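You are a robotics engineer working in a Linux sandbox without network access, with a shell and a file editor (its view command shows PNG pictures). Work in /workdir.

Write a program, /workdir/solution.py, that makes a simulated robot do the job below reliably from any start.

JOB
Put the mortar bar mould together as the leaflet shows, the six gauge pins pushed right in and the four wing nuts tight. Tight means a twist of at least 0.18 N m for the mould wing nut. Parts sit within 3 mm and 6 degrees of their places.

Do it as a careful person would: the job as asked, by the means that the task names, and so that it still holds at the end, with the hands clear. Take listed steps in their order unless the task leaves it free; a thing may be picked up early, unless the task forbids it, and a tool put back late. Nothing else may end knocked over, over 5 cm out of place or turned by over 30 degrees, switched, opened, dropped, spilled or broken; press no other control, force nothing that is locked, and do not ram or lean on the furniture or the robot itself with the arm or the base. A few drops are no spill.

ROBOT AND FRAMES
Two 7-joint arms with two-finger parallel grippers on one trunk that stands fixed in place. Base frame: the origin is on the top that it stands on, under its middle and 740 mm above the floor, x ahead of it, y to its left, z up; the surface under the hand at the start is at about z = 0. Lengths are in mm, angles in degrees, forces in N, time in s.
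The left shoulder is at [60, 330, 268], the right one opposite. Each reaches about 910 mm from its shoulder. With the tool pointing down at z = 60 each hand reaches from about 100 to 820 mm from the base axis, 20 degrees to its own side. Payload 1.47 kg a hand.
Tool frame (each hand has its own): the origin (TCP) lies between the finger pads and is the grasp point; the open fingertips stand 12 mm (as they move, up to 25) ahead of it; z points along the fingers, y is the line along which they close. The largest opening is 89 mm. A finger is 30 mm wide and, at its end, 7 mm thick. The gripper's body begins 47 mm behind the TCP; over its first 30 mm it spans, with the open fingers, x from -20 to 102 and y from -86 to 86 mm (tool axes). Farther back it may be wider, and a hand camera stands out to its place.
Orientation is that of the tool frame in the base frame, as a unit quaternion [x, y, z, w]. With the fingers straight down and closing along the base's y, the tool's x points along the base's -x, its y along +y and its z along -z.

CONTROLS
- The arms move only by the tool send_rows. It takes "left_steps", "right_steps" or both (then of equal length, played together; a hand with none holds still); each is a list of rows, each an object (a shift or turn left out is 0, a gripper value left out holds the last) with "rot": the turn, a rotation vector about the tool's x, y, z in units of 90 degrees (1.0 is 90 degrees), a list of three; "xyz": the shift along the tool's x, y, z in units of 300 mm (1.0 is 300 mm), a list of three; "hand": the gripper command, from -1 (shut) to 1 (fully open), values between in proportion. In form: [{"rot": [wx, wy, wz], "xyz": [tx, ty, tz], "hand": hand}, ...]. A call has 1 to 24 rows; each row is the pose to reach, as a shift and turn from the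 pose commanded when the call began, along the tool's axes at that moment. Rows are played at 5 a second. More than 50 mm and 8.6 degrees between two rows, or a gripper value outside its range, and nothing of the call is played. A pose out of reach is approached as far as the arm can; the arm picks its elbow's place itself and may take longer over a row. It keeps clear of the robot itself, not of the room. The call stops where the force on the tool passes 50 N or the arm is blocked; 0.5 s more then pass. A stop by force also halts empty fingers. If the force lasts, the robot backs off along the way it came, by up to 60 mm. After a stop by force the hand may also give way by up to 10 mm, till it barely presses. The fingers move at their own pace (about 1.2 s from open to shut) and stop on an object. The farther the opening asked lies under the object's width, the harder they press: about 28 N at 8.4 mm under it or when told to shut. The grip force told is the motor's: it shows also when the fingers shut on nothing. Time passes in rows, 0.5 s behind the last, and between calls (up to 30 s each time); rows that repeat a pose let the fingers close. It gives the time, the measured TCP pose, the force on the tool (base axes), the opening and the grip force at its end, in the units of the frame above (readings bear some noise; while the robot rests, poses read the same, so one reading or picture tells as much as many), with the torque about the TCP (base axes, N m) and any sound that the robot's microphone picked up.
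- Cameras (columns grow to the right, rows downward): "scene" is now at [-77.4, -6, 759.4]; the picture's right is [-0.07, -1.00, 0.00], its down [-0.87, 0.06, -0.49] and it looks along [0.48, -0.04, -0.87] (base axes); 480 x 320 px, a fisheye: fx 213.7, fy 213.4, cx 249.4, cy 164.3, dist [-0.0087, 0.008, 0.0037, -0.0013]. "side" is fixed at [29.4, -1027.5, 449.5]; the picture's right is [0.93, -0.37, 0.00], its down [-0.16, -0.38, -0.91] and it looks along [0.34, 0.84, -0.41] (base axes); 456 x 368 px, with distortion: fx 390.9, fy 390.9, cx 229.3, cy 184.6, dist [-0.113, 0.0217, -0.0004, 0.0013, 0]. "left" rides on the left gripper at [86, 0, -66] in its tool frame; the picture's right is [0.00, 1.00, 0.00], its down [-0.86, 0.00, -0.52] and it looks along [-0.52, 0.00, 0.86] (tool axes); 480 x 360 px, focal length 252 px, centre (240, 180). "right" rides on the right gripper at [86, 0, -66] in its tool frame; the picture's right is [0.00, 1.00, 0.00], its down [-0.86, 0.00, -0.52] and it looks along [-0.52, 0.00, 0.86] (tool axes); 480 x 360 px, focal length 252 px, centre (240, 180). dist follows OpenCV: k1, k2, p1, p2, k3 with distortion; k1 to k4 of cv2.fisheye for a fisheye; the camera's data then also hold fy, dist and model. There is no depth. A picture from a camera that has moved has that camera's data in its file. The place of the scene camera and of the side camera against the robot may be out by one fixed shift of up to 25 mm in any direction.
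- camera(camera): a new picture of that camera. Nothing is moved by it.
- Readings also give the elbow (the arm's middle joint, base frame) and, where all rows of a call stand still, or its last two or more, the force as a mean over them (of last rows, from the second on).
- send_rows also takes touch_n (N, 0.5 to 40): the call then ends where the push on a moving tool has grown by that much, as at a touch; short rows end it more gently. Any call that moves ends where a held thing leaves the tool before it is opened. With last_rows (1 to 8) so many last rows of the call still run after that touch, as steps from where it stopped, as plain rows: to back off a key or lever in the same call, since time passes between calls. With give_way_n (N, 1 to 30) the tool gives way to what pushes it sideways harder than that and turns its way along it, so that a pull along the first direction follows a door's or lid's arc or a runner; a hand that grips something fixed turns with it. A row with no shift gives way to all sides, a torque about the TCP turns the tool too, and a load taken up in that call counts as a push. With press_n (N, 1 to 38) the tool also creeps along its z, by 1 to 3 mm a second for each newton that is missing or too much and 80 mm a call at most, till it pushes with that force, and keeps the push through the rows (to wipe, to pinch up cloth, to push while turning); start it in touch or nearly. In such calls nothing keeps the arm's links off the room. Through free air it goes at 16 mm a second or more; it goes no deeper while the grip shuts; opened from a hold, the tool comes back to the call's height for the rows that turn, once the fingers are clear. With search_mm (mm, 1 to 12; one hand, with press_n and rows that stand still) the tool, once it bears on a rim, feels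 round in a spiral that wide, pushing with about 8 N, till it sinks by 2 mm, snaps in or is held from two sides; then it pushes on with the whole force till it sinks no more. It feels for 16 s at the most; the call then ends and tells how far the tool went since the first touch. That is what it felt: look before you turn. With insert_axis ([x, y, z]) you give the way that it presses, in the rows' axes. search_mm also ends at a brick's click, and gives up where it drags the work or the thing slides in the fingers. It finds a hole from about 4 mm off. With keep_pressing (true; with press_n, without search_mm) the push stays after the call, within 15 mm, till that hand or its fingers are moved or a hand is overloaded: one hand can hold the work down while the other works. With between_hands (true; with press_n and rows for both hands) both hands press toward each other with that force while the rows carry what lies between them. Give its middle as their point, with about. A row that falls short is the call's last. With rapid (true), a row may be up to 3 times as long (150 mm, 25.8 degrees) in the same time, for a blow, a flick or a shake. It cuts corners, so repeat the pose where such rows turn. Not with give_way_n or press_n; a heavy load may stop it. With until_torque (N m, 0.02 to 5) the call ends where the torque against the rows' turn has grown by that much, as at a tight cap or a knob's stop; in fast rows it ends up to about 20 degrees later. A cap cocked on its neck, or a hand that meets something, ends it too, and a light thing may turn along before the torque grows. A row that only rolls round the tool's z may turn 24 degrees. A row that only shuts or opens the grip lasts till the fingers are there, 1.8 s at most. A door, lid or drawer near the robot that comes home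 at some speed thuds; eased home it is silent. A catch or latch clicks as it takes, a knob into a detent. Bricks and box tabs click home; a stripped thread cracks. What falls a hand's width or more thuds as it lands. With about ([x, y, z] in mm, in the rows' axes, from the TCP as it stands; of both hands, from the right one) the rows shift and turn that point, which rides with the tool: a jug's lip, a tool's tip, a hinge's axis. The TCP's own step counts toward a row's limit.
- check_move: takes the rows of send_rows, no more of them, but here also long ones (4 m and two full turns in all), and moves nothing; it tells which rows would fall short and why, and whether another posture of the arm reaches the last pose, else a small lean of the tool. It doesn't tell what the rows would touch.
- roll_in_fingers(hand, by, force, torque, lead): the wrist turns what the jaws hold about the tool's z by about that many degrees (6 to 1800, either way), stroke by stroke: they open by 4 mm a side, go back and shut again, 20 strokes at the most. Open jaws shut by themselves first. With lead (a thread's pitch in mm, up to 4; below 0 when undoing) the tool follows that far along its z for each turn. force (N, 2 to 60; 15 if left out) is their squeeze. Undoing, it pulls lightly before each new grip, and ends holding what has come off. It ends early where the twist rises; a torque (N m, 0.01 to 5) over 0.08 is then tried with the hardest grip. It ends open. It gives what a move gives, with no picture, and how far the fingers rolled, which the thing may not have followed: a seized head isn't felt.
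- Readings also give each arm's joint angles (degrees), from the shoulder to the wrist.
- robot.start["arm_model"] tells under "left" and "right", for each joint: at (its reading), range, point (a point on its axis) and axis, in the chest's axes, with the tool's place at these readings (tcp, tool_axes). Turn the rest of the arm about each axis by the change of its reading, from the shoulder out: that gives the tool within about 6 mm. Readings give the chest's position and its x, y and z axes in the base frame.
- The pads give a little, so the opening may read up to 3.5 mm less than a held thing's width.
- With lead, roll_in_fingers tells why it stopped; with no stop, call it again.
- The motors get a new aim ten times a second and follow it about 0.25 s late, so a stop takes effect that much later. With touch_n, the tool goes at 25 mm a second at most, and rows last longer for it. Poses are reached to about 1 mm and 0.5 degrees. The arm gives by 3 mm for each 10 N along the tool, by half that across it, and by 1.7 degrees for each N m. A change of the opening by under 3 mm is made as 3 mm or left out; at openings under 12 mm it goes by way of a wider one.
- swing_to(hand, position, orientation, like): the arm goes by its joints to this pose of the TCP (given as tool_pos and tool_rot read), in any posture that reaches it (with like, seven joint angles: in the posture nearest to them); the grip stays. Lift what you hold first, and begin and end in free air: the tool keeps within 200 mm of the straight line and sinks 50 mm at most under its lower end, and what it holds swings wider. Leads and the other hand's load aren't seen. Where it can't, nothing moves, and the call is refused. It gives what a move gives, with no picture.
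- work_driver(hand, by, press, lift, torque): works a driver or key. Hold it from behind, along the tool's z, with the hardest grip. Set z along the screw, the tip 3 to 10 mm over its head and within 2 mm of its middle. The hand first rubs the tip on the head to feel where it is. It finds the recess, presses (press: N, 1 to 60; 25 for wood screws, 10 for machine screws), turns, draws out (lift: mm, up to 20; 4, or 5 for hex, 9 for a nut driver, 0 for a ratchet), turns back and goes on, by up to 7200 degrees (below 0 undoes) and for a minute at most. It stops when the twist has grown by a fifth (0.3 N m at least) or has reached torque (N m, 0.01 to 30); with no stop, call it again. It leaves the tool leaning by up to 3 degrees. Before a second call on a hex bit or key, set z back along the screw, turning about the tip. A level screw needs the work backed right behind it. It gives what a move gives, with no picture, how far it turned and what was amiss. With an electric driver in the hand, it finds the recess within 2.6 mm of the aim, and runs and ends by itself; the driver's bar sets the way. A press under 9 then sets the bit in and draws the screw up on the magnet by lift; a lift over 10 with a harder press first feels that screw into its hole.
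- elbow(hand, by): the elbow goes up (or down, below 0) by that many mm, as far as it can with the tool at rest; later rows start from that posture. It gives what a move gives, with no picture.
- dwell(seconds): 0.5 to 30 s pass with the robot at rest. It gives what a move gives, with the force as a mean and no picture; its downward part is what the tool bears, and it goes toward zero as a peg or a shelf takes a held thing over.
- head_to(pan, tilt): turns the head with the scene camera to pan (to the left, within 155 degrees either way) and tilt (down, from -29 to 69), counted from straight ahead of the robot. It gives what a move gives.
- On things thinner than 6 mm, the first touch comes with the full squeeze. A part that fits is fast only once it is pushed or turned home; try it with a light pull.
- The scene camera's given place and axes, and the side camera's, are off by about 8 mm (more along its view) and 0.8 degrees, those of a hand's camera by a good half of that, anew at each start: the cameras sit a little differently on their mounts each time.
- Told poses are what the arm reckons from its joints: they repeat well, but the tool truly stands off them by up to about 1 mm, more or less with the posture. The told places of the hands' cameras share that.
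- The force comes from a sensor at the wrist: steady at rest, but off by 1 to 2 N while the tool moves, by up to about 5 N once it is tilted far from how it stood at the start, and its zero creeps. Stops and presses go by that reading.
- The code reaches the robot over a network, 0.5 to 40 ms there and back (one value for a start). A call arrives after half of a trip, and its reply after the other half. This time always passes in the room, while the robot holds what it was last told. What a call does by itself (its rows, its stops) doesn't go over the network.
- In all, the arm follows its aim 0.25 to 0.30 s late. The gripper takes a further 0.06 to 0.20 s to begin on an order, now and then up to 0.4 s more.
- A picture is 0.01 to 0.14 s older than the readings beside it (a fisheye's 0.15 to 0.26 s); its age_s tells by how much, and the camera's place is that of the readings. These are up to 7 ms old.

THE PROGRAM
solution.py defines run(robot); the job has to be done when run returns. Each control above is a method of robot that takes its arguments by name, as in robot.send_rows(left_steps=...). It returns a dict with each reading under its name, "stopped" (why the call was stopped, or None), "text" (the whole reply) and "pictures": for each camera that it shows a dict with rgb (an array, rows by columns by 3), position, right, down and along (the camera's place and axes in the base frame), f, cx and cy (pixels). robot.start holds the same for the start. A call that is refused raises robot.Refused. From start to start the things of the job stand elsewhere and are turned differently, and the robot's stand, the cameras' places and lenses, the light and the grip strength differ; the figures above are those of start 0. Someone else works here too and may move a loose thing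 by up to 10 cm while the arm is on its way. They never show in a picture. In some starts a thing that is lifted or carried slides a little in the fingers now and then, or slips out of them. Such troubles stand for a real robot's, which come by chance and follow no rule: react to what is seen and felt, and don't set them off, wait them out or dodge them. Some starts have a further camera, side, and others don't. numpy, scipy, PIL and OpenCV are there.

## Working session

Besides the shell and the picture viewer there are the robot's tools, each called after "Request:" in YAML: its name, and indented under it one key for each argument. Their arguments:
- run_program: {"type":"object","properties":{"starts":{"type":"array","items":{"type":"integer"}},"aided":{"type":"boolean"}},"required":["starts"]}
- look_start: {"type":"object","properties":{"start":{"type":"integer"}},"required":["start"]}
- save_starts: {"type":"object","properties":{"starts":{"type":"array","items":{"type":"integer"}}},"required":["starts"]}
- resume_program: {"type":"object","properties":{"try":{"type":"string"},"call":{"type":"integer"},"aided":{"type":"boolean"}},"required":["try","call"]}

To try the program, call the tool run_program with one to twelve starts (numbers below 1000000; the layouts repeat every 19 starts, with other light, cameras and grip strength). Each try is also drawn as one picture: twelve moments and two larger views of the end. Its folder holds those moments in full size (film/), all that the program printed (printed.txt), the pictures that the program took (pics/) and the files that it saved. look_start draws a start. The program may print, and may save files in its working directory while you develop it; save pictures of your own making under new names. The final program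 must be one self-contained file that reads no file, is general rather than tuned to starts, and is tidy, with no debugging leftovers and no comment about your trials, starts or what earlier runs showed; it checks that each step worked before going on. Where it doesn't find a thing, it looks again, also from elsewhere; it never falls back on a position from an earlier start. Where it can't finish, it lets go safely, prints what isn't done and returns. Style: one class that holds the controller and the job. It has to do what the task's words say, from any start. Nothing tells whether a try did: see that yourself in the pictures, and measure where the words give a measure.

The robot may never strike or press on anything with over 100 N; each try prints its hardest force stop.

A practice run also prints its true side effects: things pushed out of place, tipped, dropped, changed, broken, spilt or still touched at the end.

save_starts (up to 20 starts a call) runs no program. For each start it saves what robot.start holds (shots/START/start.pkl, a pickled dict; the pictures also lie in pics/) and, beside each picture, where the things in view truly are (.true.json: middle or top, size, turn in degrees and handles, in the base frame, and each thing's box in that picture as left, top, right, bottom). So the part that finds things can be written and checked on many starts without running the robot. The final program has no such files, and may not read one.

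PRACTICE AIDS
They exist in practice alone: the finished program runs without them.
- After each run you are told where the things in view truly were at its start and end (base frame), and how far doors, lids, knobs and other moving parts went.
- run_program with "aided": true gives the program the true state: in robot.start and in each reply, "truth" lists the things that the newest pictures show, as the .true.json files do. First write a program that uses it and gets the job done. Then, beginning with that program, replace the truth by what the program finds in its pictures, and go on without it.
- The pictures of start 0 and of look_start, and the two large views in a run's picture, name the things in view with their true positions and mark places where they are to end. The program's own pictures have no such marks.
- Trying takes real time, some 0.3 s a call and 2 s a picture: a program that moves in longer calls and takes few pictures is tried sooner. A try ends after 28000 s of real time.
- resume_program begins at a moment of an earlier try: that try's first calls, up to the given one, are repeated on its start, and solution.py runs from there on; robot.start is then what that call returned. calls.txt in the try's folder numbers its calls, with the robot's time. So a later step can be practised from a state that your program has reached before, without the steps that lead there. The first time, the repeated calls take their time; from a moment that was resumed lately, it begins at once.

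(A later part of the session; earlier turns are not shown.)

```bash
cd /workdir/dev; cat h_main.py
```

```text
# ---------------------------------------------------------------- the controller and the job

HANDS = ('left', 'right')
WIDE = 88.0
TRAVEL_FLOOR = 72.0
REST = np.array([0.0, -15, 0, 55, 0, 100, 0])


class Mishap(Exception):
    """A step went wrong; the job looks again and tries once more."""


class Assembler:
    def __init__(self, robot):
        self.robot, self.now, self.hand = robot, robot.start, HANDS[0]
        chest = frame(self.now['chest position'], np.array(self.now['chest axes']).T)
        self.arms = {hand: arm_from(robot.start['arm_model'][hand], chest) for hand in HANDS}
        self.offsets = {hand: np.eye(4) for hand in HANDS}
        self.skew = dict(self.offsets)
        self.aims = {hand: self.tool(hand) for hand in HANDS}
        self.mounts = {hand: np.eye(4) for hand in HANDS}
        self.loads = {hand: None for hand in HANDS}
        self.base = self.leaflet = None
        self.base_lost = False
        self.loose = []
        self.fitted = {kind: set() for kind in COUNT}
        self.plates, self.tight = list(PLACES['plate']), set()
        self.dice = np.random.default_rng(0)

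    # ------------------------------------------------------------ readings and plain moves

    @property
    def aim(self):
        """The pose that the working hand was last told to take."""
        return self.aims[self.hand]

    @property
    def load(self):
        return self.loads[self.hand]

    def reading(self, name, hand=None):
        return np.array(self.now[f'{hand or self.hand}_{name}'], float)

    def tool(self, hand=None):
        """The measured pose, in the frame in which that hand's camera last told its place."""
        axes = Rotation.from_quat(self.reading('tool_rot', hand)).as_matrix()
        return self.skew[hand or self.hand] @ frame(self.reading('tool_pos', hand), axes)

    def play(self, poses, width=None, along=None, **options):
        """Send rows to the working hand; tells why they were stopped, if they were."""
        steps = [inv(self.aim) @ pose for pose in poses]
        rows = [{'xyz': (step[:3, 3] / 300).tolist(), 'rot': (rotvec(step) / 90).tolist()} for step in steps]
        if width is not None:
            rows[0]['hand'] = float(np.clip(width / 44.5 - 1, -1, 1))
        if along is not None:
            options['insert_axis'] = (self.aim[:3, :3].T @ along).tolist()
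        self.now = self.robot.send_rows(**{f'{self.hand}_steps': rows}, **options)
        stopped = self.now['stopped'] or ('out of reach' if 'out of reach' in self.now['text'] else None)
        self.aims[self.hand] = self.tool() if stopped or options.keys() & {'press_n', 'give_way_n'} else poses[-1]
        return stopped

    def glide(self, goal, step=35.0, rest=0, **options):
        """Move in a straight line, by step mm a row, and stand for rest rows."""
        count = int(max(gap(self.aim, goal) / step, swing_angle(self.aim, goal) / 8)) + 1
        poses = [blend(self.aim, goal, (i + 1) / count) for i in range(count)] + [goal] * rest
        for i in range(0, len(poses), 24):
            stopped = self.play(poses[i:i + 24], **options)
            if stopped:
                return stopped
        return None

    def jaws(self, width):
        if width == 0 or abs(width - self.reading('width')) > 3:
            self.play([self.aim], width)
        return float(self.reading('width'))

    # ------------------------------------------------------------ obstacles

    def room(self):
        solids = grown(POLE, 4)
        if self.leaflet is not None:
            leaflet = prism_solid(LEAFLET_SIDE, -214, 214, turn(x=90))
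            solids += [planes @ inv(self.leaflet) for planes in grown([leaflet], 4) + WALLS]
        return solids + [planes for hand in HANDS for planes in PEDESTALS[hand]]

    def mould(self, without=None):
        """Solids for the base and what is on it, but for one (kind, place)."""
        solids = [box_solid((-102, 102, -108, 108, 0, BASE_TOP), self.base)]
        for i, (x, y) in enumerate(STUDS):
            reach, top = (18, 74 if i in self.tight else 80) if i in self.fitted['nut'] else (3, STUD_TOP)
            if without != ('nut', i) and (without is None or without[0] != 'plate'):
                solids.append(box_solid((x - reach, x + reach, y - reach, y + reach, MOULD_TOP * (reach > 3), top), self.base))
        for kind in ('plate', 'wall', 'pin'):
            solids += [box_solid(BOXES[kind], self.base @ PLACES[kind][i])
                       for i in self.fitted[kind] if without != (kind, i)]
        return solids

    def clutter(self, without=None):
        return [box_solid(BOXES[part.kind], part.pose) for part in self.loose if part is not without]

    @staticmethod
    def bulk(width, load=None):
        spheres = hand_spheres(width)
        return spheres if load is None else np.vstack([spheres, load_spheres(load.kind, load.grip)])

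    def arm_spheres(self, hand, joints=None):
        """The whole arm with its load, as it stands or at other joint angles."""
        arm, spheres = self.arms[hand], self.bulk(self.reading('width', hand), self.loads[hand])
        joints = (self.reading('joint angles', hand) if joints is None else joints)[None]
        middles = np.vstack([link_spheres(arm, joints)[0], carry(tool_frames(arm, joints)[0], spheres[:, :3])])
        return np.column_stack([middles, np.concatenate([arm.radii, spheres[:, 3]])])

    def arm_room(self, hand, joints, spheres, solids, other):
        """How far the arm's links keep from the solids, and all of it from itself and from the other arm."""
        arm = self.arms[hand]
        links, tool = link_spheres(arm, joints), carry_all(tool_frames(arm, joints), spheres[:, :3])
        upper, stout = arm.link <= 2, spheres[:, 3] >= 5
        everything = np.concatenate([links, tool[:, stout]], axis=1)
        radii = np.concatenate([arm.radii, spheres[stout, 3]])
        return np.min([clearance(links[:, 2:], arm.radii[2:], solids + [BENCH_TOP]) - 8,
                       sphere_gap(tool, spheres[:, 3], links[:, upper], arm.radii[upper]) - 12,
                       sphere_gap(everything, radii, other[:, :3], other[:, 3]) - 10], axis=0)

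    # ------------------------------------------------------------ planning

    def stations(self, hand, chains, spheres, solids, other=None):
        """For chains of tool poses, each passed in straight lines: a cost, and the joints at its first pose."""
        chains = np.asarray(chains)
        costs, starts = np.full(len(chains), np.inf), np.zeros((len(chains), 7))
        arm, room = self.arms[hand], self.room()
        other = self.arm_spheres(HANDS[hand == 'left'], REST) if other is None else other
        middles = carry_all(chains, spheres[:, :3])
        space = clearance(middles, spheres[:, 3], solids + room).min(axis=1)
        good = (space > 0.5) & ((middles[..., 2] - spheres[:, 3]).min(axis=(1, 2)) > -1)
        good &= clearance(middles[:, 0], spheres[:, 3], room) > 5
        good &= np.linalg.norm(carry_all(chains[:, -1], [(0, 0, -247)])[:, 0] - arm.points[0], axis=1) < 730
        good = np.flatnonzero(good)
        if len(good) == 0:
            return costs, starts
        joints, real = postures(arm, chains[good, -1])
        owner, joints = np.repeat(good, real.shape[1])[real.ravel()], joints[real]
        cost = np.maximum(10 - space[owner], 0) / 8
        for i in reversed(range(chains.shape[1])):
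            joints, real = solve(arm, chains[owner, i], joints, 1 if i == chains.shape[1] - 1 else 5)
            cost = cost + np.where(real, strain(arm, joints), np.inf) / chains.shape[1]
            owner, joints, cost = (a[np.isfinite(cost)] for a in (owner, joints, cost))
            if len(owner) == 0:
                return costs, starts
            left = self.arm_room(hand, joints, spheres, solids + room, other)
            cost = cost + np.where(left > 5, np.maximum(45 - left, 0) / 30, np.inf) / chains.shape[1]
        for k in np.argsort(-cost):
            costs[owner[k]], starts[owner[k]] = cost[k], joints[k]
        return costs, starts

    def route(self, goal):
        """Postures from here to the goal, such that the joints can go evenly from each to the next."""
        arm, start = self.arms[self.hand], self.reading('joint angles')
        spheres = self.bulk(self.reading('width'), self.load)
        solids = self.room() + grown([BENCH_TOP], TRAVEL_FLOOR)
        other = self.arm_spheres(HANDS[self.hand == 'left'])

        def space(joints):
            tool = clearance(carry_all(tool_frames(arm, joints), spheres[:, :3]), spheres[:, 3], solids)
            return np.minimum(tool, self.arm_room(self.hand, joints, spheres, solids, other))

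        def clear(a, b):
            shares = np.linspace(0, 1, int(np.abs((b - a) * (1, 1, 1, 1, 0.6, 0.6, 0.3)).max() / 2.5) + 3)
            joints = a + np.outer(shares, b - a)
            left = space(joints)
            away = np.abs(joints[:, None, :6] - (start[:6], goal[:6])).max(axis=2)
            return bool(np.all(left > np.minimum((ends - 3 + away).min(axis=1), 20)))

        ends = space(np.array([start, goal]))
        if clear(start, goal):
            return [goal]
        trees = [[[start]], [[goal]]]
        for attempt in range(8):
            vias = start + self.dice.uniform(-0.1, 1.1, (400, 7)) * (goal - start)
            vias[::4], vias[1::4] = start, goal
            vias[:, :6] += self.dice.normal(size=(400, 6)) * self.dice.uniform(3, 30 + 5 * attempt, (400, 1))
            vias = vias[np.isfinite(strain(arm, vias))]
            vias = sorted(vias[space(vias) > 25], key=lambda v: np.linalg.norm(v - start) + np.linalg.norm(v - goal))
            for via in vias[::1 + attempt % 3][:60]:
                ways = []
                for tree in trees:
                    near = sorted(tree[1:], key=lambda way: np.linalg.norm(way[-1] - via))
                    ways.append(next((way for way in tree[:1] + near[:2] if clear(way[-1], via)), None))
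                    if ways[-1] is not None:
                        tree.append(ways[-1] + [via])
                if ways[0] is not None and ways[1] is not None:
                    return ways[0][1:] + [via] + ways[1][::-1]
        raise Mishap('no free way for the arm')

    def travel(self, joints, pose=None):
        """Swing the working arm to a posture, in stretches over which the tool keeps near a straight line."""
        arm = self.arms[self.hand]
        pending = self.route(joints)
        while pending:
            start, goal = self.reading('joint angles'), pending[0]
            path = tool_frames(arm, start + np.outer(np.linspace(0, 1, 15), goal - start))[:, :3, 3]
            bow = np.linalg.norm(path - np.linspace(path[0], path[-1], 15), axis=1).max()
            if bow > 110 or path[:, 2].min() < min(path[0, 2], path[-1, 2]) - 30:
                pending.insert(0, (start + goal) / 2)
                continue
            target = tool_frames(arm, goal[None])[0] if pose is None or len(pending) > 1 else pose
            told = inv(self.offsets[self.hand]) @ target
            try:
                self.now = self.robot.swing_to(hand=self.hand, position=told[:3, 3].tolist(), like=goal.tolist(),
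                                               orientation=Rotation.from_matrix(told[:3, :3]).as_quat().tolist())
            except self.robot.Refused as refusal:
                raise Mishap(f'swing refused: {refusal}') from None
            self.skew[self.hand] = self.offsets[self.hand]
            self.aims[self.hand] = self.tool() if self.now['stopped'] else target
            if self.now['stopped']:
                raise Mishap(f'swing {self.now["stopped"]}')
            pending.pop(0)

    def park(self):
        joints = self.reading('joint angles')
        if np.abs(joints - REST)[:6].max() > 12:
            self.travel(np.append(REST[:6], np.clip(joints[6], -90, 90)))

    def use(self, hand):
        if hand != self.hand:
            self.park()
            self.hand = hand

    def effort(self, hand, joints):
        """A cost for getting that hand to these postures."""
        return np.abs(joints - self.reading('joint angles', hand)).max(axis=-1) / 300 + 0.5 * (hand != self.hand)

    # ------------------------------------------------------------ looking

    def look(self):
        """A picture from the working hand, with the robot masked out."""
        picture = self.robot.camera(camera=self.hand)['pictures'][self.hand]
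        view = make_view(picture, self.mounts[self.hand], self.offsets[self.hand])
        view.width = float(self.reading('width'))
        drift = view.tool @ inv(self.tool())
        self.skew[self.hand], self.aims[self.hand] = drift @ self.skew[self.hand], view.tool
        self.mask(view)
        return view

    def mask(self, view):
        view.free[:] = 1
        for box in finger_boxes(view.width):
            cover(view, carry(view.tool, box_corners(np.add(box, (-1, 1) * 3))))
        cover_spheres(view, self.arm_spheres(HANDS[self.hand == 'left']) + (0, 0, 0, 10))
        cover_spheres(view, self.arm_spheres(self.hand)[:6] + (0, 0, 0, 10))
        for corners in STAND:
            cover(view, corners)
        if self.load:
            cover(view, carry(view.tool @ self.load.grip, box_corners(np.add(BOXES[self.load.kind], (-0.8, 0.8) * 3))))

    def mask_bench(self, view):
        """Mark where the picture shows the bench top, and take its colour."""
        view.open = np.zeros_like(view.free)
        cover(view, np.vstack([lift(BENCH, z, self.leaflet) for z in (0, 30)]), view.open, 1.0)
        cover(view, np.vstack([lift(LEAFLET_SIDE, z, self.leaflet @ turn(x=90)) for z in (-216, 216)]), view.open)
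        cover(view, carry(self.base, box_corners((-103, 103, -109, 109, 0, BASE_TOP))), view.open)
        for kind, places in self.fitted.items():
            for i in places:
                box = (-21, 21, -21, 21, 0, 28) if kind == 'nut' else np.add(BOXES[kind], (-2, 2) * 3)
                cover(view, carry(self.base @ PLACES[kind][i], box_corners(box)), view.open)
        view.open *= view.free
        view.bench_warm = float(np.median(view.warm[view.open > 0.5])) if view.open.sum() > 2000 else None

    def viewpoints(self, hand, targets, distances, pitches, yaws=range(0, 360, 30)):
        """Tool poses that have a target in the upper middle of the picture, with their costs and joints."""
        poses = np.array([shift(*target) @ turn(z=yaw) @ DOWN @ turn(y=pitch - 22) @ shift(z=-distance)
                          @ turn(y=22) @ shift(*-CAMERA_MOUNT[:3, 3]) for target, distance, pitch, yaw
                          in itertools.product(targets, distances, pitches, yaws)])
        spheres = self.bulk(WIDE, self.loads[hand])
        costs, joints = self.stations(hand, poses[:, None], spheres, grown([BENCH_TOP], TRAVEL_FLOOR + 15))
        return poses, costs, joints

    def look_at(self, target, distances, pitches, liking=lambda pose: 0.0):
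        poses, costs, joints = self.viewpoints(self.hand, [target], distances, pitches)
        costs = costs + self.effort(self.hand, joints) + [liking(pose) for pose in poses]
        if not np.isfinite(costs.min()):
            raise Mishap('no place to look from')
        self.travel(joints[costs.argmin()], poses[costs.argmin()])
        self.play([self.aim])
        return self.look()

    def head_view(self, pan, tilt):
        self.now = self.robot.head_to(pan=float(pan), tilt=float(tilt))
        self.now = self.robot.dwell(seconds=0.5)
        view = make_view(self.robot.camera(camera='scene')['pictures']['scene'])
        for hand in HANDS:
            cover_spheres(view, self.arm_spheres(hand) + (0, 0, 0, 10))
        return view

    def get_bearings(self):
        """With both arms raised, find the base and the leaflet with the head camera."""
        for hand in HANDS:
            self.hand = hand
            self.park()
        for pan in (0, 45, -45, 90, -90):
            first = self.head_view(pan, 60)
            base = spot_base(first)
            if base is None:
                continue
            second = self.head_view(np.degrees(np.arctan2(base[1, 3], base[0, 3] + 77)), 52)
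            leaflet = spot_leaflet([first, second], base)
            if leaflet.match > 0.35:
                self.base, self.leaflet = base, leaflet.pose
                return
        raise Mishap('the base and the leaflet are not to be seen')

    def calibrate(self):
        """From the fingers and three views of the bare base: how the camera sits, and how high the arm truly is."""
        views = []
        for width in (WIDE, 50, 16):
            self.jaws(width)
            turns = [heading(view.tool) for view in views]
            views.append(self.look_at(self.base[:3, 3], (290, 340), (12, 28), lambda pose: sum(
                4 * max(0.0, 1 - abs(wrap(heading(pose) - other)) / 110) for other in turns)))
        rough = guess_camera(views)
        fingers = [finger_shape(view.width) for view in views]

        def own(mount):
            return [(view, body, inv(CAMERA_MOUNT @ mount), [], True) for view, body in zip(views, fingers)]

        rough = rough @ nudge(fit(lambda x: own(rough @ nudge(x)), (3, 3, 3, 0.5, 0.5, 0.5), (4, 3, 2, 1.5)).x)
        for view in views:
            view.camera = view.told @ rough
            self.mask(view)
        fits = [found for found in map(self.find_base, views) if found]
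        if not fits:
            raise Mishap('the hand camera does not find the base')
        base = max(fits, key=lambda found: found.score * found.count).pose

        def layout(x):
            mount = rough @ nudge(x[:6])
            return own(mount) + [(view, SHAPES['base'], inv(view.told @ mount) @ base @ flat(*x[6:]), [], False)
                                 for view in views]

        result = fit(layout, (2, 2, 2, 0.6, 0.6, 0.6, 4, 4, 2, 2), (7, 5, 3, 2, 1.5, 1.5))
        if result.score < 0.55:
            raise Mishap('the hand camera could not be calibrated')
        base = base @ flat(*result.x[6:])
        self.mounts[self.hand], self.offsets[self.hand] = rough @ nudge(result.x[:6]), shift(z=-base[2, 3])
        self.base = self.offsets[self.hand] @ base
        return result

    def mould_shape(self):
        bodies = [(SHAPES[kind], PLACES[kind][i]) for kind in ('plate', 'wall', 'pin') for i in self.fitted[kind]]
        body = joined([(SHAPES['base'], np.eye(4))] + bodies)
        body.solids += [prism_solid(ngon(19, 8) + STUDS[i], MOULD_TOP, 80) for i in self.fitted['nut']]
        return body

    def find_base(self, view):
        """Find the base anywhere in a picture that shows most of it."""
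        rough = spot_base(view, self.base[:3, 3])
        if rough is None:
            return None
        fits = []
        for quarter in range(4):
            pose = rough @ turn(z=90 * quarter)
            if abs(wrap(heading(pose) - heading(self.base))) <= 90:
                fits.append(fit_level(view, self.mould_shape(), pose, pose[:3, 3], [], (10, 10, 5, 0.5), (9, 6, 4, 3, 2, 1.5)))
        best = max(fits, key=lambda found: found.score)
        return best if best.score > 0.5 else None

    def read_leaflet(self):
        """Pin the leaflet down with the hand camera: parts may lie close to its foot."""
        ahead = self.leaflet[:3, 0]
        view = self.look_at(carry(self.leaflet, (30, 0, 50)), (340, 400), (30, 45),
                            lambda pose: 3 * (1 - unit(pose[:2, 0]) @ ahead[:2]))
        rough = settle_leaflet([view], self.leaflet)
        sheet = fit_level(view, LEAFLET_SHEET, rough.pose, rough.pose[:3, 3], [], (8, 8, 3, 0.5), (8, 5, 3, 2))
        if rough.match > 0.3:
            self.leaflet = sheet.pose if sheet.score > 0.4 else rough.pose
        return rough, sheet

    def take_stock(self, view, around=None):
        """Bring the list of loose parts up to date with a picture."""
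        self.mask_bench(view)
        if view.bench_warm is None:
            return []
        blockers = self.mould()
        bars = find_bars(view, blockers, around)
        blockers = blockers + [box_solid(BOXES[bar.kind], bar.pose) for bar in bars]
        found = [part for part in bars + find_brass(view, blockers, around) if self.on_bench(part)]
        for part in found:
            part.spot, part.misses = middle(part.kind, part.pose), 0
            part.trust = part.merit * part.whole * min(1.0, 300 / np.linalg.norm(part.spot - view.camera[:3, 3])) ** 0.5
            rivals = [old for old in self.loose if overlap(old, part)]
            if all(part.trust > 0.9 * old.trust for old in rivals) and part.trust > 0.35:
                self.loose = [old for old in self.loose if all(old is not rival for rival in rivals)] + [part]
        return found

    def on_bench(self, part, margin=0.0):
        spot = carry(inv(self.leaflet), middle(part.kind, part.pose))[:2]
        return bool(np.all((spot > BENCH[0] + margin) & (spot < BENCH[2] - margin)))

    def missing(self, kind):
        """How many parts of a kind are unaccounted for."""
        return COUNT[kind] - len(self.fitted[kind]) - sum(part.kind == kind for part in self.loose)

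    def search(self, enough, limit=14):
        """Look over the bench, each time where the least has been seen, till enough() parts are known."""
        cells = carry(self.leaflet, plane_grid((-590, 190), (-620, 630), 20.0).reshape(-1, 3))
        under = np.all(np.abs(carry(inv(self.base), cells)[:, :2]) < 110, axis=1)
        behind = np.all(np.abs(carry(inv(self.leaflet), cells)[:, :2] - (100, 0)) < (100, 210), axis=1)
        interest = np.exp(-0.5 * (np.linalg.norm(cells - self.base[:3, 3], axis=1) / 330) ** 2) * ~under * ~behind
        targets = carry(self.leaflet, plane_grid((-520, 100), (-525, 530), 150.0).reshape(-1, 3))
        options = []
        for hand in HANDS:
            poses, costs, joints = self.viewpoints(hand, targets, (340,), (18, 36), range(0, 360, 60))
            for i in np.flatnonzero(costs < 3):
                options.append(Bag(hand=hand, pose=poses[i], cost=costs[i], joints=joints[i],
                                   sight=self.sight(poses[i] @ CAMERA_MOUNT, cells)))
        for _ in range(limit):
            if enough() or not options:
                return
            best = max(options, key=lambda o: interest @ o.sight / (4 + o.cost + 2 * self.effort(o.hand, o.joints)))
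            options = [option for option in options if option is not best]
            try:
                self.use(best.hand)
                self.jaws(WIDE)
                self.travel(best.joints, best.pose)
            except Mishap:
                continue
            view = self.look()
            self.take_stock(view)
            interest = interest * np.where(best.sight & (read(view, view.open, cells)[0] > 0.5), 0.2, 1.0)

    def sight(self, camera, points):
        """Which points a hand camera would show well."""
        x, y, z = carry(inv(camera), points).T
        good = (np.abs(x) < 0.8 * z) & (y > -0.55 * z) & (y < 0.25 * z)
        good &= np.linalg.norm(points[:, :2] - camera[:2, 3], axis=1) < 0.9 * camera[2, 3]
        good[good] = ~hidden(points[good], camera[:3, 3], self.room() + self.mould()[:1], margin=10)
        return good
```

```bash
cd /workdir/dev; cat i_plan.py i_see.py
```

```text
    # ------------------------------------------------------------ choosing what to take, and how

    def seat(self, kind, i):
        """Where a part belongs, going by the base and the end plates as they were last seen."""
        if kind == 'wall':
            a, b = (carry(self.plates[k], (sign * GROOVES[i], 3, 0)) for k, sign in ((0, -1), (1, 1)))
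            return self.base @ flat(*(a + b)[:2] / 2, np.degrees(np.arctan2(b[1] - a[1], b[0] - a[0])), BASE_TOP)
        if kind == 'pin':
            return self.base @ self.plates[i // 3] @ inv(PLACES['plate'][i // 3]) @ PLACES[kind][i]
        return self.base @ PLACES[kind][i]

    def rate_holds(self, hand, holds, chains, solids):
        """stations() for a list of chains for each hold; both results are indexed by hold and chain."""
        chains = np.array(chains)
        costs, joints = np.zeros(chains.shape[:2]), np.zeros(chains.shape[:2] + (7,))
        for opening in {option.opening for option in holds}:
            same = np.array([option.opening == opening for option in holds])
            cost, start = self.stations(hand, np.concatenate(chains[same]), hand_spheres(opening), solids)
            costs[same], joints[same] = cost.reshape(same.sum(), -1), start.reshape(same.sum(), -1, 7)
        return costs, joints

    def takes(self, hand, holds, poses, solids):
        """What it costs to pick up or set down a part at these poses."""
        chains = [[descent(pose @ inv(option.grip)) for pose in poses] for option in holds]
        return self.rate_holds(hand, holds, chains, solids)

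    def puts(self, hand, kind, holds):
        """The free seats as (place, spin), and what it costs to bring a part to them."""
        seats, costs, joints = [], [], []
        for i in set(range(COUNT[kind])) - self.fitted[kind]:
            chains = [[approach(kind, self.seat(kind, i) @ turn(z=spin), option.grip) for spin in SPINS[kind]]
                      for option in holds]
            cost, start = self.rate_holds(hand, holds, chains, self.mould((kind, i)) + self.clutter())
            seats += [(i, spin) for spin in SPINS[kind]]
            costs.append(np.where([[option.final] for option in holds], cost, np.inf))
            joints.append(start)
        return seats, np.hstack(costs), np.hstack(joints)

    def plan(self, kind):
        """The cheapest pick of a loose part; one that can go straight to a seat comes before any other."""
        picks, onward = [], {}
        for hand, part in itertools.product(HANDS, [part for part in self.loose if part.kind == kind]):
            holds = HOLDS[stance(part)]
            costs, joints = self.takes(hand, holds, [part.pose], self.mould() + self.clutter(part))
            if np.isfinite(costs).any() and (hand, stance(part)) not in onward:
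                onward[hand, stance(part)] = self.puts(hand, kind, holds)[1].min(axis=1)
            for k in np.flatnonzero(np.isfinite(costs[:, 0])):
                cost = costs[k, 0] + holds[k].cost + self.effort(hand, joints[k, 0]) + 2 * (1 - part.trust)
                cost += min(onward[hand, stance(part)][k], 20) + 3 * part.misses + self.dice.uniform(0, part.misses)
                picks.append(Bag(hand=hand, part=part, hold=holds[k], joints=joints[k, 0], cost=cost, slide=None))
        if not picks and kind in HALF:
            picks = [drag for drag in (self.plan_drag(part) for part in self.loose if part.kind == kind) if drag]
        return min(picks, key=lambda pick: pick.cost, default=None)

    def free_spots(self, radius):
        """Spots on the bench with that much room round them, the handiest first."""
        spots = plane_grid((120, 560), (-480, 481), 40.0).reshape(-1, 3)
        inside = carry(inv(self.leaflet), spots)[:, :2]
        spots = spots[np.all((inside > BENCH[0] + radius + 40) & (inside < BENCH[2] - radius - 40), axis=1)]
        solids = self.room() + self.mould() + self.clutter()
        space = clearance(spots[:, None] + 8 * UP, np.zeros(1), solids) - radius
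        spots, space = spots[space > 5], space[space > 5]
        return spots[np.argsort(np.linalg.norm(spots - (300, 0, 0), axis=1) - 3 * np.minimum(space, 50))]

    def plan_relay(self):
        """A free spot to set the load down, from where one of the hands can take it to a seat."""
        load, solids = self.load, self.mould() + self.clutter()
        holds = HOLDS[load.stance]
        onward = {hand: self.puts(hand, load.kind, holds)[1].min(axis=1) + [option.cost for option in holds]
                  for hand in HANDS}
        leads = []
        for spot in self.free_spots(45)[:40]:
            poses = [flat(spot[0], spot[1], yaw) @ RESTS[load.stance] for yaw in range(0, 360, 20)]
            costs, joints = (a[0] for a in self.takes(self.hand, [load], poses, solids))
            body = load_spheres(load.kind, np.eye(4))
            costs[clearance(carry_all(np.array(poses), body[:, :3]), body[:, 3], solids + self.room()) < 20] = np.inf
            if np.isfinite(costs).any():
                costs += np.min([(self.takes(hand, holds, poses, solids)[0] + onward[hand][:, None]).min(axis=0)
                                 for hand in HANDS], axis=0).clip(max=20)
                best = costs.argmin()
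                leads.append(Bag(pose=poses[best], joints=joints[best], cost=costs[best]))
            if sum(lead.cost < 20 for lead in leads) >= 4:
                break
        if not leads:
            raise Mishap(f'no free spot for the {load.kind}')
        return min(leads, key=lambda lead: lead.cost)

    def plan_drag(self, part):
        """A way to slide a bar from a spot where its middle can't be reached to one where it can."""
        solids, body = self.mould() + self.clutter(part), load_spheres(part.kind, np.eye(4))
        ends = []
        for x, y, yaw in self.dice.normal(size=(600, 3)) * (50, 50, 20):
            end = part.pose @ flat(x, y, yaw)
            swept = np.array([blend(part.pose, end, share) for share in np.linspace(0.1, 1, 10)])
            space = clearance(carry_all(swept, body[:, :3]), body[:, 3], solids + self.room())
            if space.min() > 4 and space[-1] > 12 and self.on_bench(Bag(kind=part.kind, pose=end), 110):
                ends.append(end)
        if not ends:
            return None
        onward = np.min([self.takes(hand, HOLDS[part.kind], ends, solids)[0].min(axis=0) for hand in HANDS], axis=0)
        onward += [gap(end, part.pose) / 60 + swing_angle(end, part.pose) / 30 for end in ends]
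        drags = []
        for hand, option in itertools.product(HANDS, drag_holds(part.kind)):
            if not np.isfinite(self.takes(hand, [option], [part.pose], solids)[0][0, 0]):
                continue
            chains = [descent(part.pose @ inv(option.grip)) + [blend(part.pose, end, 0.5) @ inv(option.grip)]
                      + descent(end @ inv(option.grip))[::-1] for end in ends]
            costs, joints = self.stations(hand, chains, hand_spheres(option.opening), solids)
            n = (costs + onward).argmin()
            drags.append(Bag(hand=hand, part=part, hold=option, joints=joints[n], slide=inv(part.pose) @ ends[n],
                             cost=costs[n] + onward[n] + option.cost))
        return min((drag for drag in drags if np.isfinite(drag.cost)), key=lambda drag: drag.cost, default=None)

    # ------------------------------------------------------------ seeing the mould and the load

    def fit_mould(self, view, reaches):
        """Fit the base, and the end plates with their play on the studs."""
        solids = [(kind, self.seat(kind, i)) for kind in ('wall', 'pin') for i in self.fitted[kind]]
        solids += [(part.kind, part.pose) for part in self.loose]
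        others = [planes for kind, pose in solids for planes in placed_solids(SHAPES[kind], inv(view.camera) @ pose)]
        others += [prism_solid(ngon(19, 8), 0, 28, inv(view.camera) @ self.seat('nut', i)) for i in self.fitted['nut']]
        level = shift(z=-self.base[2, 3]) @ self.base
        start = inv(view.camera) @ level

        def plates(x):
            return [place @ flat(*x[4 + 3 * i:7 + 3 * i]) for i, place in enumerate(PLACES['plate'])]

        def layout(x):
            base = start @ flat(*x[:4])
            items = [(view, SHAPES['plate'], base @ plates(x)[i], others, False) for i in self.fitted['plate']]
            upright = [planes for _, body, local, _, _ in items for planes in placed_solids(body, local)]
            return items + [(view, SHAPES['base'], base, others + upright, False)]

        result = fit(layout, (4, 4, 2, 0.4) + (0.3, 0.3, 0.15) * 2, reaches)
        result.base, result.plates = level @ flat(*result.x[:4]), plates(result.x)
        return result

    def sight_mould(self, view):
        """Bring the mould's place up to date; the job goes back to planning if it has been moved."""
        result = self.fit_mould(view, (6, 4, 3, 2, 1.5))
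        if result.score < 0.5:
            self.base_lost = True
            raise Mishap('the base is not where it was')
        self.base, self.plates = result.base, result.plates
        return result

    def find_mould(self):
        """Look for the base all round the place where it was."""
        view = self.look_at(self.base[:3, 3], (340, 400), (12, 28), lambda pose: self.dice.uniform(0, 2))
        found = self.find_base(view)
        if found is None:
            raise Mishap('the base is not to be seen')
        self.base, self.base_lost = found.pose, False
        self.take_stock(view)

    def fit_load(self, view, grip, spread):
        """Fit the load between the fingers; it can slide on the pads and swivel about them."""
        mount, body = inv(view.camera) @ view.tool, CLOSE_SHAPES[self.load.kind]
        fingers = [box_solid(box, mount) for box in finger_boxes(view.width)]
        pivot = shift(self.load.pad[0], 0, self.load.pad[1])

        def moved(x):
            return pivot @ nudge(x) @ inv(pivot) @ grip

        result = fit(lambda x: [(view, body, mount @ moved(x), fingers, True)], spread, (7, 5, 3, 2, 1.5))
        result.grip = moved(result.x)
        return result

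    def guess_load(self, view):
        """The likeliest grips among many that have slid and swivelled."""
        load, mount = self.load, inv(view.camera) @ view.tool
        body, pivot = CLOSE_SHAPES[load.kind], shift(load.pad[0], 0, load.pad[1])
        fingers = [box_solid(box, mount) for box in finger_boxes(view.width)]
        slides = plane_grid((-14, 14.1), (-10, 14.1), 1.0).reshape(-1, 3)[:, [0, 2, 1]]
        leads = []
        for pitch in np.arange(-15, 15.1, 1.0) * (1 if load.kind in HALF else 4):
            grip = pivot @ turn(y=pitch) @ inv(pivot) @ load.grip
            edges = seen_edges(view, body, mount @ grip, fingers, True)
            grips = np.repeat(grip[None], len(slides), axis=0)
            grips[:, :3, 3] += slides
            evidence, _ = edge_scores(view, edges.points[::2], edges.tangents[::2], mount @ grips, 1.5)
            merit = evidence.sum(axis=1) / (evidence.shape[1] + 10)
            leads.append((merit.max(), grips[merit.argmax()]))
        return [grip for _, grip in sorted(leads, key=lambda lead: -lead[0])[:5]]

    def sight_load(self, view, fresh=False):
        """Find how the load sits between the fingers; a known grip stands unless another fits clearly better."""
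        load, play = self.load, np.array(PLAY[self.load.kind])
        kept = self.fit_load(view, load.grip, play * ((1, 1, 1, 1, 0.2, 1) if fresh else (0.02, 1, 0.02, 1, 0.02, 1)))
        others = [self.fit_load(view, load.grip, play)]
        if max(kept.score, others[0].score) < 0.7:
            others += [self.fit_load(view, grip, play) for grip in self.guess_load(view)]
        other = max(others, key=lambda result: result.score)
        best = other if other.score > kept.score + 0.08 else kept
        if best.score < 0.45:
            raise Mishap(f'the {load.kind} is not seen between the fingers')
        if fresh or best is other:
            load.grip = best.grip
        best.kept, best.other = kept.score, other.score
        return best
```

```bash
cd /workdir/dev; cat i_work.py z_dev.py r2.py r3.py tr.sh
```

```text
    # ------------------------------------------------------------ picking up and setting down

    def move(self, goal, **options):
        stopped = self.glide(goal, **options)
        if stopped:
            raise Mishap(f'a move was cut short: {stopped}')

    def locate(self, part):
        """Look for a part where it was seen last; forget it if it is no longer there."""
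        view = self.look()
        self.mask_bench(view)
        if part.kind in HALF and view.bench_warm is not None:
            solids = self.mould() + self.clutter(part)
            pose = fit_flat(view, part.kind, part.pose, solids, (4, 4, 3, 0.3), (7, 5, 3, 2, 1.5)).pose
            if bar_merit(view, part.kind, pose, solids, 1) > 0.45:
                part.pose, part.misses = pose, part.misses + 1
                return part
        self.loose = [other for other in self.loose if other is not part]
        self.take_stock(view, part.spot)
        for other in self.loose:
            if stance(other) == stance(part) and np.linalg.norm(other.spot - part.spot) < 12:
                other.misses = part.misses + 1
                twins = [other.pose] + [other.pose @ turn(z=180)] * (part.kind in ('wall', 'nut'))
                other.pose = min(twins, key=lambda pose: swing_angle(pose, part.pose))
                if swing_angle(other.pose, part.pose) < 20:
                    return other
        raise Mishap(f'the {part.kind} is not where it was')

    def grasp(self, pick):
        """Go to a part, look closely and shut the fingers on it."""
        option = pick.hold
        self.use(pick.hand)
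        self.jaws(option.opening + 20)
        self.travel(pick.joints, HOVER @ pick.part.pose @ inv(option.grip))
        part = self.locate(pick.part)
        self.jaws(option.opening)
        self.move(shift(z=40) @ part.pose @ inv(option.grip), step=20, rest=1)
        view, solids = self.look(), self.mould() + self.clutter(part)
        seen = fit_flat(view, part.kind, part.pose, solids, (3, 3, 4, 0.3), (6, 4, 3, 2, 1.5))
        if part.kind == 'plate' and groove_side(view, seen.pose) < 0:
            part.pose = seen.pose @ turn(z=180)
            raise Mishap('the plate stands the other way round')
        if seen.score < 0.4:
            raise Mishap(f'the {part.kind} is not clear to see')
        part.pose = seen.pose
        goal = part.pose @ inv(option.grip)
        self.move(shift(z=32) @ goal, step=10)
        self.move(goal, step=5, touch_n=6)
        width = self.jaws(0)
        if abs(width - option.width) > 2.5:
            self.jaws(option.opening)
            raise Mishap(f'the {part.kind} was not caught')
        return part

    def pick_up(self, pick):
        part = self.grasp(pick)
        self.loose = [other for other in self.loose if other is not part]
        self.loads[self.hand] = Bag(**vars(pick.hold), kind=part.kind, stance=stance(part), misses=part.misses)
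        self.load.grip = inv(self.tool()) @ part.pose
        self.move(HOVER @ self.aim, step=15)
        self.sight_load(self.look())

    def drag(self, pick):
        part = self.grasp(pick)
        part.pose = part.pose @ pick.slide
        part.spot = middle(part.kind, part.pose)
        self.glide(part.pose @ inv(pick.hold.grip), step=5, touch_n=15)
        self.jaws(pick.hold.opening)
        self.move(HOVER @ self.aim)

    def let_go(self):
        self.jaws(self.load.opening)
        self.loads[self.hand] = None

    def set_aside(self):
        """Set the load down on a free spot, to take it anew."""
        load, spot = self.load, self.plan_relay()
        self.travel(spot.joints, HOVER @ spot.pose @ inv(load.grip))
        self.sight_load(self.look())
        self.move(shift(z=6) @ spot.pose @ inv(load.grip), step=15)
        self.glide(shift(z=-0.3) @ spot.pose @ inv(load.grip), step=1, touch_n=4)
        self.let_go()
        self.loose.append(Bag(kind=load.kind, pose=spot.pose, spot=middle(load.kind, spot.pose), trust=0.8,
                              misses=load.misses - 1))
        self.move(HOVER @ self.aim)

    # ------------------------------------------------------------ fitting the parts

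    def place_of_load(self, seat):
        return inv(seat) @ self.tool() @ self.load.grip

    def line_up(self, pose, back):
        """Bring the load to a pose by way of a point just before it, where the arm's sag is taken out."""
        goal = pose @ inv(self.load.grip)
        self.move(shift(*back) @ goal, step=12)
        self.aims[self.hand] = self.tool()
        self.move(goal, step=5, rest=2)

    def wiggle(self, way, depth, radius, **options):
        """Go depth along the z of a frame while weaving across it, so that a part slips off any rim."""
        rows = np.arange(1, 25)
        weave = radius * np.sin(2 * np.pi * rows[:, None] / (8, 6, 12)) * (1, 1, 0.35)
        return self.play([way @ flat(*sway, depth * row / 24) @ inv(way) @ self.aim
                          for row, sway in zip(rows, weave)], **options)

    def wrench(self):
        return np.concatenate([self.reading('ft_force'), self.reading('wrist_torque')])

    def ease(self, free):
        """Shift and turn away from what pushes the load sideways; free is the wrench with nothing touched."""
        x, y, _, _, _, twist = self.wrench() - free
        spot = self.aim[:3, 3]
        step = np.clip((0.25 * x, 0.25 * y, 3 * twist), (-1, -1, -0.5), (1, 1, 0.5))
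        self.move(shift(*spot) @ flat(*step) @ shift(*-spot) @ self.aim)

    def deliver(self):
        """Bring the load to the handiest free seat, or else to a spot from where it can go there."""
        load = self.load
        seats, costs, joints = self.puts(self.hand, load.kind, [load])
        costs = costs[0] + self.effort(self.hand, joints[0])
        if not np.isfinite(costs.min()):
            self.set_aside()
            return
        i, spin = seats[costs.argmin()]

        self.travel(joints[0, costs.argmin()], approach(load.kind, self.seat(load.kind, i) @ turn(z=spin), load.grip)[0])
        view = self.look()
        self.sight_load(view)
        self.sight_mould(view)
        {'pin': self.push_pin, 'nut': self.start_nut}.get(load.kind, self.lower_bar)(self.seat(load.kind, i) @ turn(z=spin))
        self.fitted[load.kind].add(i)

    def level_bar(self, seat):
        """If the bar has swivelled in the fingers, raise its low end; tells the height of the other above the seat."""
        aim, load = self.aim, self.load
        seen = self.fit_load(self.look(), load.grip, (14, 9, 6, 4, 3, 2, 1.5))
        self.aims[self.hand] = aim
        if seen.score > 0.5 and swing_angle(seen.grip, load.grip) > 1:
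            load.grip = seen.grip
        place = self.place_of_load(seat)
        tilt = rotvec(place)[1]
        end = carry(place, (-np.sign(tilt) * HALF[load.kind][0] * 0.92, 0, 0))
        if abs(tilt) > 1:
            self.move(seat @ shift(*end) @ turn(y=-tilt) @ shift(*-end) @ inv(seat) @ self.aim, step=1.2)
        return end[2]

    def sink_bar(self, seat, free, entry):
        way = seat @ DOWN
        for _ in range(14):
            height = self.place_of_load(seat)[2, 3]
            stopped = self.wiggle(way, min(height + 4, 4 if height > entry - 6 else 11), 1.1, touch_n=9)
            height = self.level_bar(seat)
            print('   # height', height, rotvec(self.place_of_load(seat)).round(1), file=self.robot.f)
            if stopped and height < 2:
                return True
            if height > entry - 2.5:
                return False
            if stopped:
                self.move(shift(z=2.5) @ self.aim, step=1, rest=2)
            self.ease(free)
        return False

    def lower_bar(self, seat):
        load = self.load
        entry = STUD_TOP - BASE_TOP if load.kind == 'plate' else BAR_HEIGHT
        self.line_up(shift(z=entry + 1.5) @ seat, 5 * UP)
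        free = self.wrench()
        self.wiggle(seat @ DOWN, 4.5, 1.6)
        if not self.sink_bar(seat, free, entry):
            raise Mishap('not in')
        if load.kind == 'plate':
            self.move(shift(*-seat[:3, 1] * (1.8 + self.place_of_load(seat)[1, 3])) @ self.aim, step=1, rest=1)
        self.let_go()
        self.move(HOVER @ self.aim, step=20)

    def push_pin(self, seat):
        self.move(shift(z=32) @ seat() @ PIN_OUT @ inv(self.load.grip), step=15)
        self.line_up(lambda: seat() @ PIN_OUT, -5 * seat()[:3, 0])
        self.glide(seat() @ shift(x=2) @ inv(self.load.grip), step=2, touch_n=8)
        self.let_go()
        self.move(shift(z=35) @ self.aim, step=15)
        self.move(shift(z=45) @ self.aim)

    def start_nut(self, seat):
        self.line_up(lambda: shift(z=STUD_TOP - MOULD_TOP + 3) @ seat(), 8 * UP)
        self.glide(shift(z=THREAD_START - 1) @ seat() @ inv(self.load.grip), step=1, rest=2, touch_n=3)
        self.let_go()
        self.move(HOVER @ self.aim, step=20)

    def install(self, kind):
        while len(self.fitted[kind]) < COUNT[kind]:
            pick = self.plan(kind)
            if pick.slide is not None:
                self.drag(pick)
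            else:
                self.pick_up(pick)
                self.deliver()

import pickle, time, os, copy, traceback
np.set_printoptions(precision=2,suppress=True,linewidth=200)
NAMES={'plate':'end plate','wall':'mould wall','pin':'gauge pin','nut':'mould wing nut'}
class Spy:
    "logs pictures, states and truth for offline work"
    def __init__(s,robot):
        s.r=robot; s.Refused=robot.Refused; s.start=robot.start; s.truth=robot.start.get('truth'); s.job=None; s.n=0; s.T=time.time(); s.calls=0; s.f=open('trace.txt','w')
    def __getattr__(s,name):
        def call(**k):
            s.calls+=1
            try: o=getattr(s.r,name)(**k)
            except s.r.Refused as e:
                print(s.calls,name,'REFUSED',e,file=s.f,flush=True); raise
            j=s.job
            if name=='camera':
                s.truth=o.get('truth'); s.n+=1
                where=[f.name for f in traceback.extract_stack() if f.name not in('call','look','<module>')][-3:]
                pickle.dump(dict(picture=o['pictures'][k['camera']],camera=k['camera'],truth=s.truth,state=j.snapshot(),where=where,call=s.calls),open(f'v{s.n:03d}.pkl','wb'))
                print(s.calls,'camera',k['camera'],f'v{s.n:03d}',where,file=s.f,flush=True)
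            elif name!='check_move':
                h=j.hand; extra=[l for l in o['text'].split('\n') if (':' not in l[:26] or l.startswith(('sound','heard'))) and 'joints allow' not in l and not l.startswith('stopped')]
                print(s.calls,name,h,len(k.get(h+'_steps',[])),{a:b for a,b in k.items() if a in('touch_n','press_n','search_mm','until_torque','give_way_n')},'t',o['t'],o[h+'_tool_pos'],'F',o[h+'_ft_force'],'T',o[h+'_wrist_torque'],'w',o[h+'_width'],o[h+'_grip_force'],'q',np.round(o[h+'_joint angles']).astype(int).tolist(),(o['stopped'] or '')[:90],extra or '',file=s.f,flush=True)
            return o
        return call
class Dev(Assembler):
    def snapshot(s):
        d={k:v for k,v in vars(s).items() if k not in('robot','now','dice') and not callable(v)}
        d['now']={k:v for k,v in s.now.items() if k not in('pictures','truth')}
        return d
    def say(s,*a):
        print(f"[{s.robot.calls} t={s.now['t']} real={time.time()-s.robot.T:.0f}]",*a); print('   #',*a,file=s.robot.f,flush=True)
    def truth(s,kind,spot):
        L=[t for t in s.robot.truth or [] if t['name']==NAMES.get(kind,'mould base')]
        if L:
            t=min(L,key=lambda t:np.linalg.norm(np.array(t['centre'])-spot)); return np.array(t['centre']),t['yaw'],t['tilt']
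    def err(s,kind,pose):
        t=s.truth(kind,middle(kind,pose) if kind in BOXES else pose[:3,3])
        if t is None: return 'unseen'
        m=middle(kind,pose) if kind in BOXES else pose[:3,3]
        return f"err{np.round(m-t[0],1)} yaw{wrap(heading(pose)-t[1]-90*(kind=='plate'),180):.1f} tilt{t[2]}"
    def sight_load(s,view,fresh=False):
        g=s.load.grip
        try: r=super().sight_load(view,fresh)
        except Mishap as m: s.say(m); raise
        d=s.load.grip; p=np.array([s.load.pad[0],0,s.load.pad[1]]); e=d@inv(g)
        print('   # load',s.load.kind,f'{r.kept:.2f}/{r.other:.2f}',r.count,'same' if d is g else np.append(carry(e,p)-p,rotvec(e)).round(1),s.err(s.load.kind,view.tool@d),file=s.robot.f,flush=True); return r
    def fit_mould(s,view,reaches):
        r=super().fit_mould(view,reaches); print('   # mould',f'{r.score:.2f}',r.count,r.x.round(2),s.err('base',r.base),file=s.robot.f,flush=True); return r
def resumed(robot,path):
    spy=Spy(robot); j=Dev.__new__(Dev); vars(j).update(pickle.load(open('/workdir/runs/'+path+'.pkl','rb'))['state']); j.robot=spy; spy.job=j; j.dice=np.random.default_rng(0); return j
def tell(j,w=''):
    print(w,j.reading('tool_pos'),'F',j.reading('ft_force'),'T',j.reading('wrist_torque'),'w',j.reading('width'),(j.now['stopped'] or '')[:230])
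def true(j,kind):
    j.look(); p=j.tool()[:3,3]; L=[t for t in j.robot.truth if t['name']==NAMES[kind]]
    if L: t=min(L,key=lambda t:np.linalg.norm(np.array(t['centre'])-p)); print('   truth',t['centre'],t['yaw'],t['tilt'],t.get('foot_top_z'))
def run(robot):
    spy=Spy(robot); j=Dev(spy); spy.job=j
    j.get_bearings()
    for hand in HANDS[::-1]:
        j.use(hand); j.calibrate(); j.say(j.offsets[hand][2,3])
    j.read_leaflet(); j.say('leaflet',j.leaflet[:3,3],heading(j.leaflet))
    j.search(lambda: all(j.missing(k)<=0 for k in COUNT)); j.say('missing',{k:j.missing(k) for k in COUNT},spy.n)
    for k in ('plate','wall'): j.install(k); j.say('done',k)
def run(robot):
    j=resumed(robot,'019_start0/v007'); j.now=robot.start; j.look()
    seat=j.seat('plate',0); free=np.array([-.2,-.3,-6.7,.04,-.02,0])
    print(j.level_bar(seat)); j.move(shift(z=2.5)@j.aim,step=1,rest=2); j.ease(free); print(j.sink_bar(seat,free,53))
    j.move(shift(*-seat[:3, 1] * (1.8 + j.place_of_load(seat)[1, 3])) @ j.aim, step=1, rest=1); j.let_go(); j.move(HOVER@j.aim,step=20); j.fitted['plate'].add(0)
    j.pick_up(j.plan('wall'))
    load=j.load; seats,costs,joints=j.puts(j.hand,'wall',[load]); k=costs[0].argmin(); i,spin=seats[k]
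    S=lambda: j.seat('wall',i)@turn(z=spin)
    j.travel(joints[0,k],approach('wall',S(),load.grip)[0]); v=j.look(); j.sight_load(v); j.sight_mould(v); print(j.robot.calls,j.robot.n,i,spin,load.pitch)
    def where(w):
        m=j.place_of_load(seat); print('  ',w,m[:3,3].round(1),rotvec(m).round(1),'F',seat[:3,:3].T@j.reading('ft_force'),'T',seat[:3,:3].T@j.reading('wrist_torque'),(j.now['stopped'] or '')[:20])
    for dx,dy,yaw in ((0,0,0),(1.5,0,0),(0,1.2,0),(-1.2,-1.2,0),(0,0,.5),(0,-2,0),(0,0,-.8)):
        print(dx,dy,yaw); seat=S()
        j.line_up(seat@flat(dx,dy,yaw,41.5),5*UP); where('above')
        j.wiggle(seat@DOWN,4.5,1.6); where('wiggled')
        j.wiggle(seat@DOWN,4,1.1,touch_n=9); where('deeper')
        print('   level',j.level_bar(seat),j.robot.calls)
        j.wiggle(seat@DOWN,-10,.8)
        j.move(approach('wall',seat,j.load.grip)[0]); v=j.look(); r=j.sight_load(v); m=j.sight_mould(v); print('   refit',r.x.round(1),m.x.round(1))
#!/bin/bash
# tr.sh run from to : compact trace
awk -v a=${2:-0} -v b=${3:-99999} '/^[0-9]/{n=$1} n>=a&&n<=b' /workdir/runs/$1/trace.txt | sed -E "s/ q \[[^]]*\]//; s/send_rows //; s/camera (left|right) //; s/\{\} //; s/, /,/g; s/'//g; s/ +/ /g" | cut -c1-${W:-170}
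```

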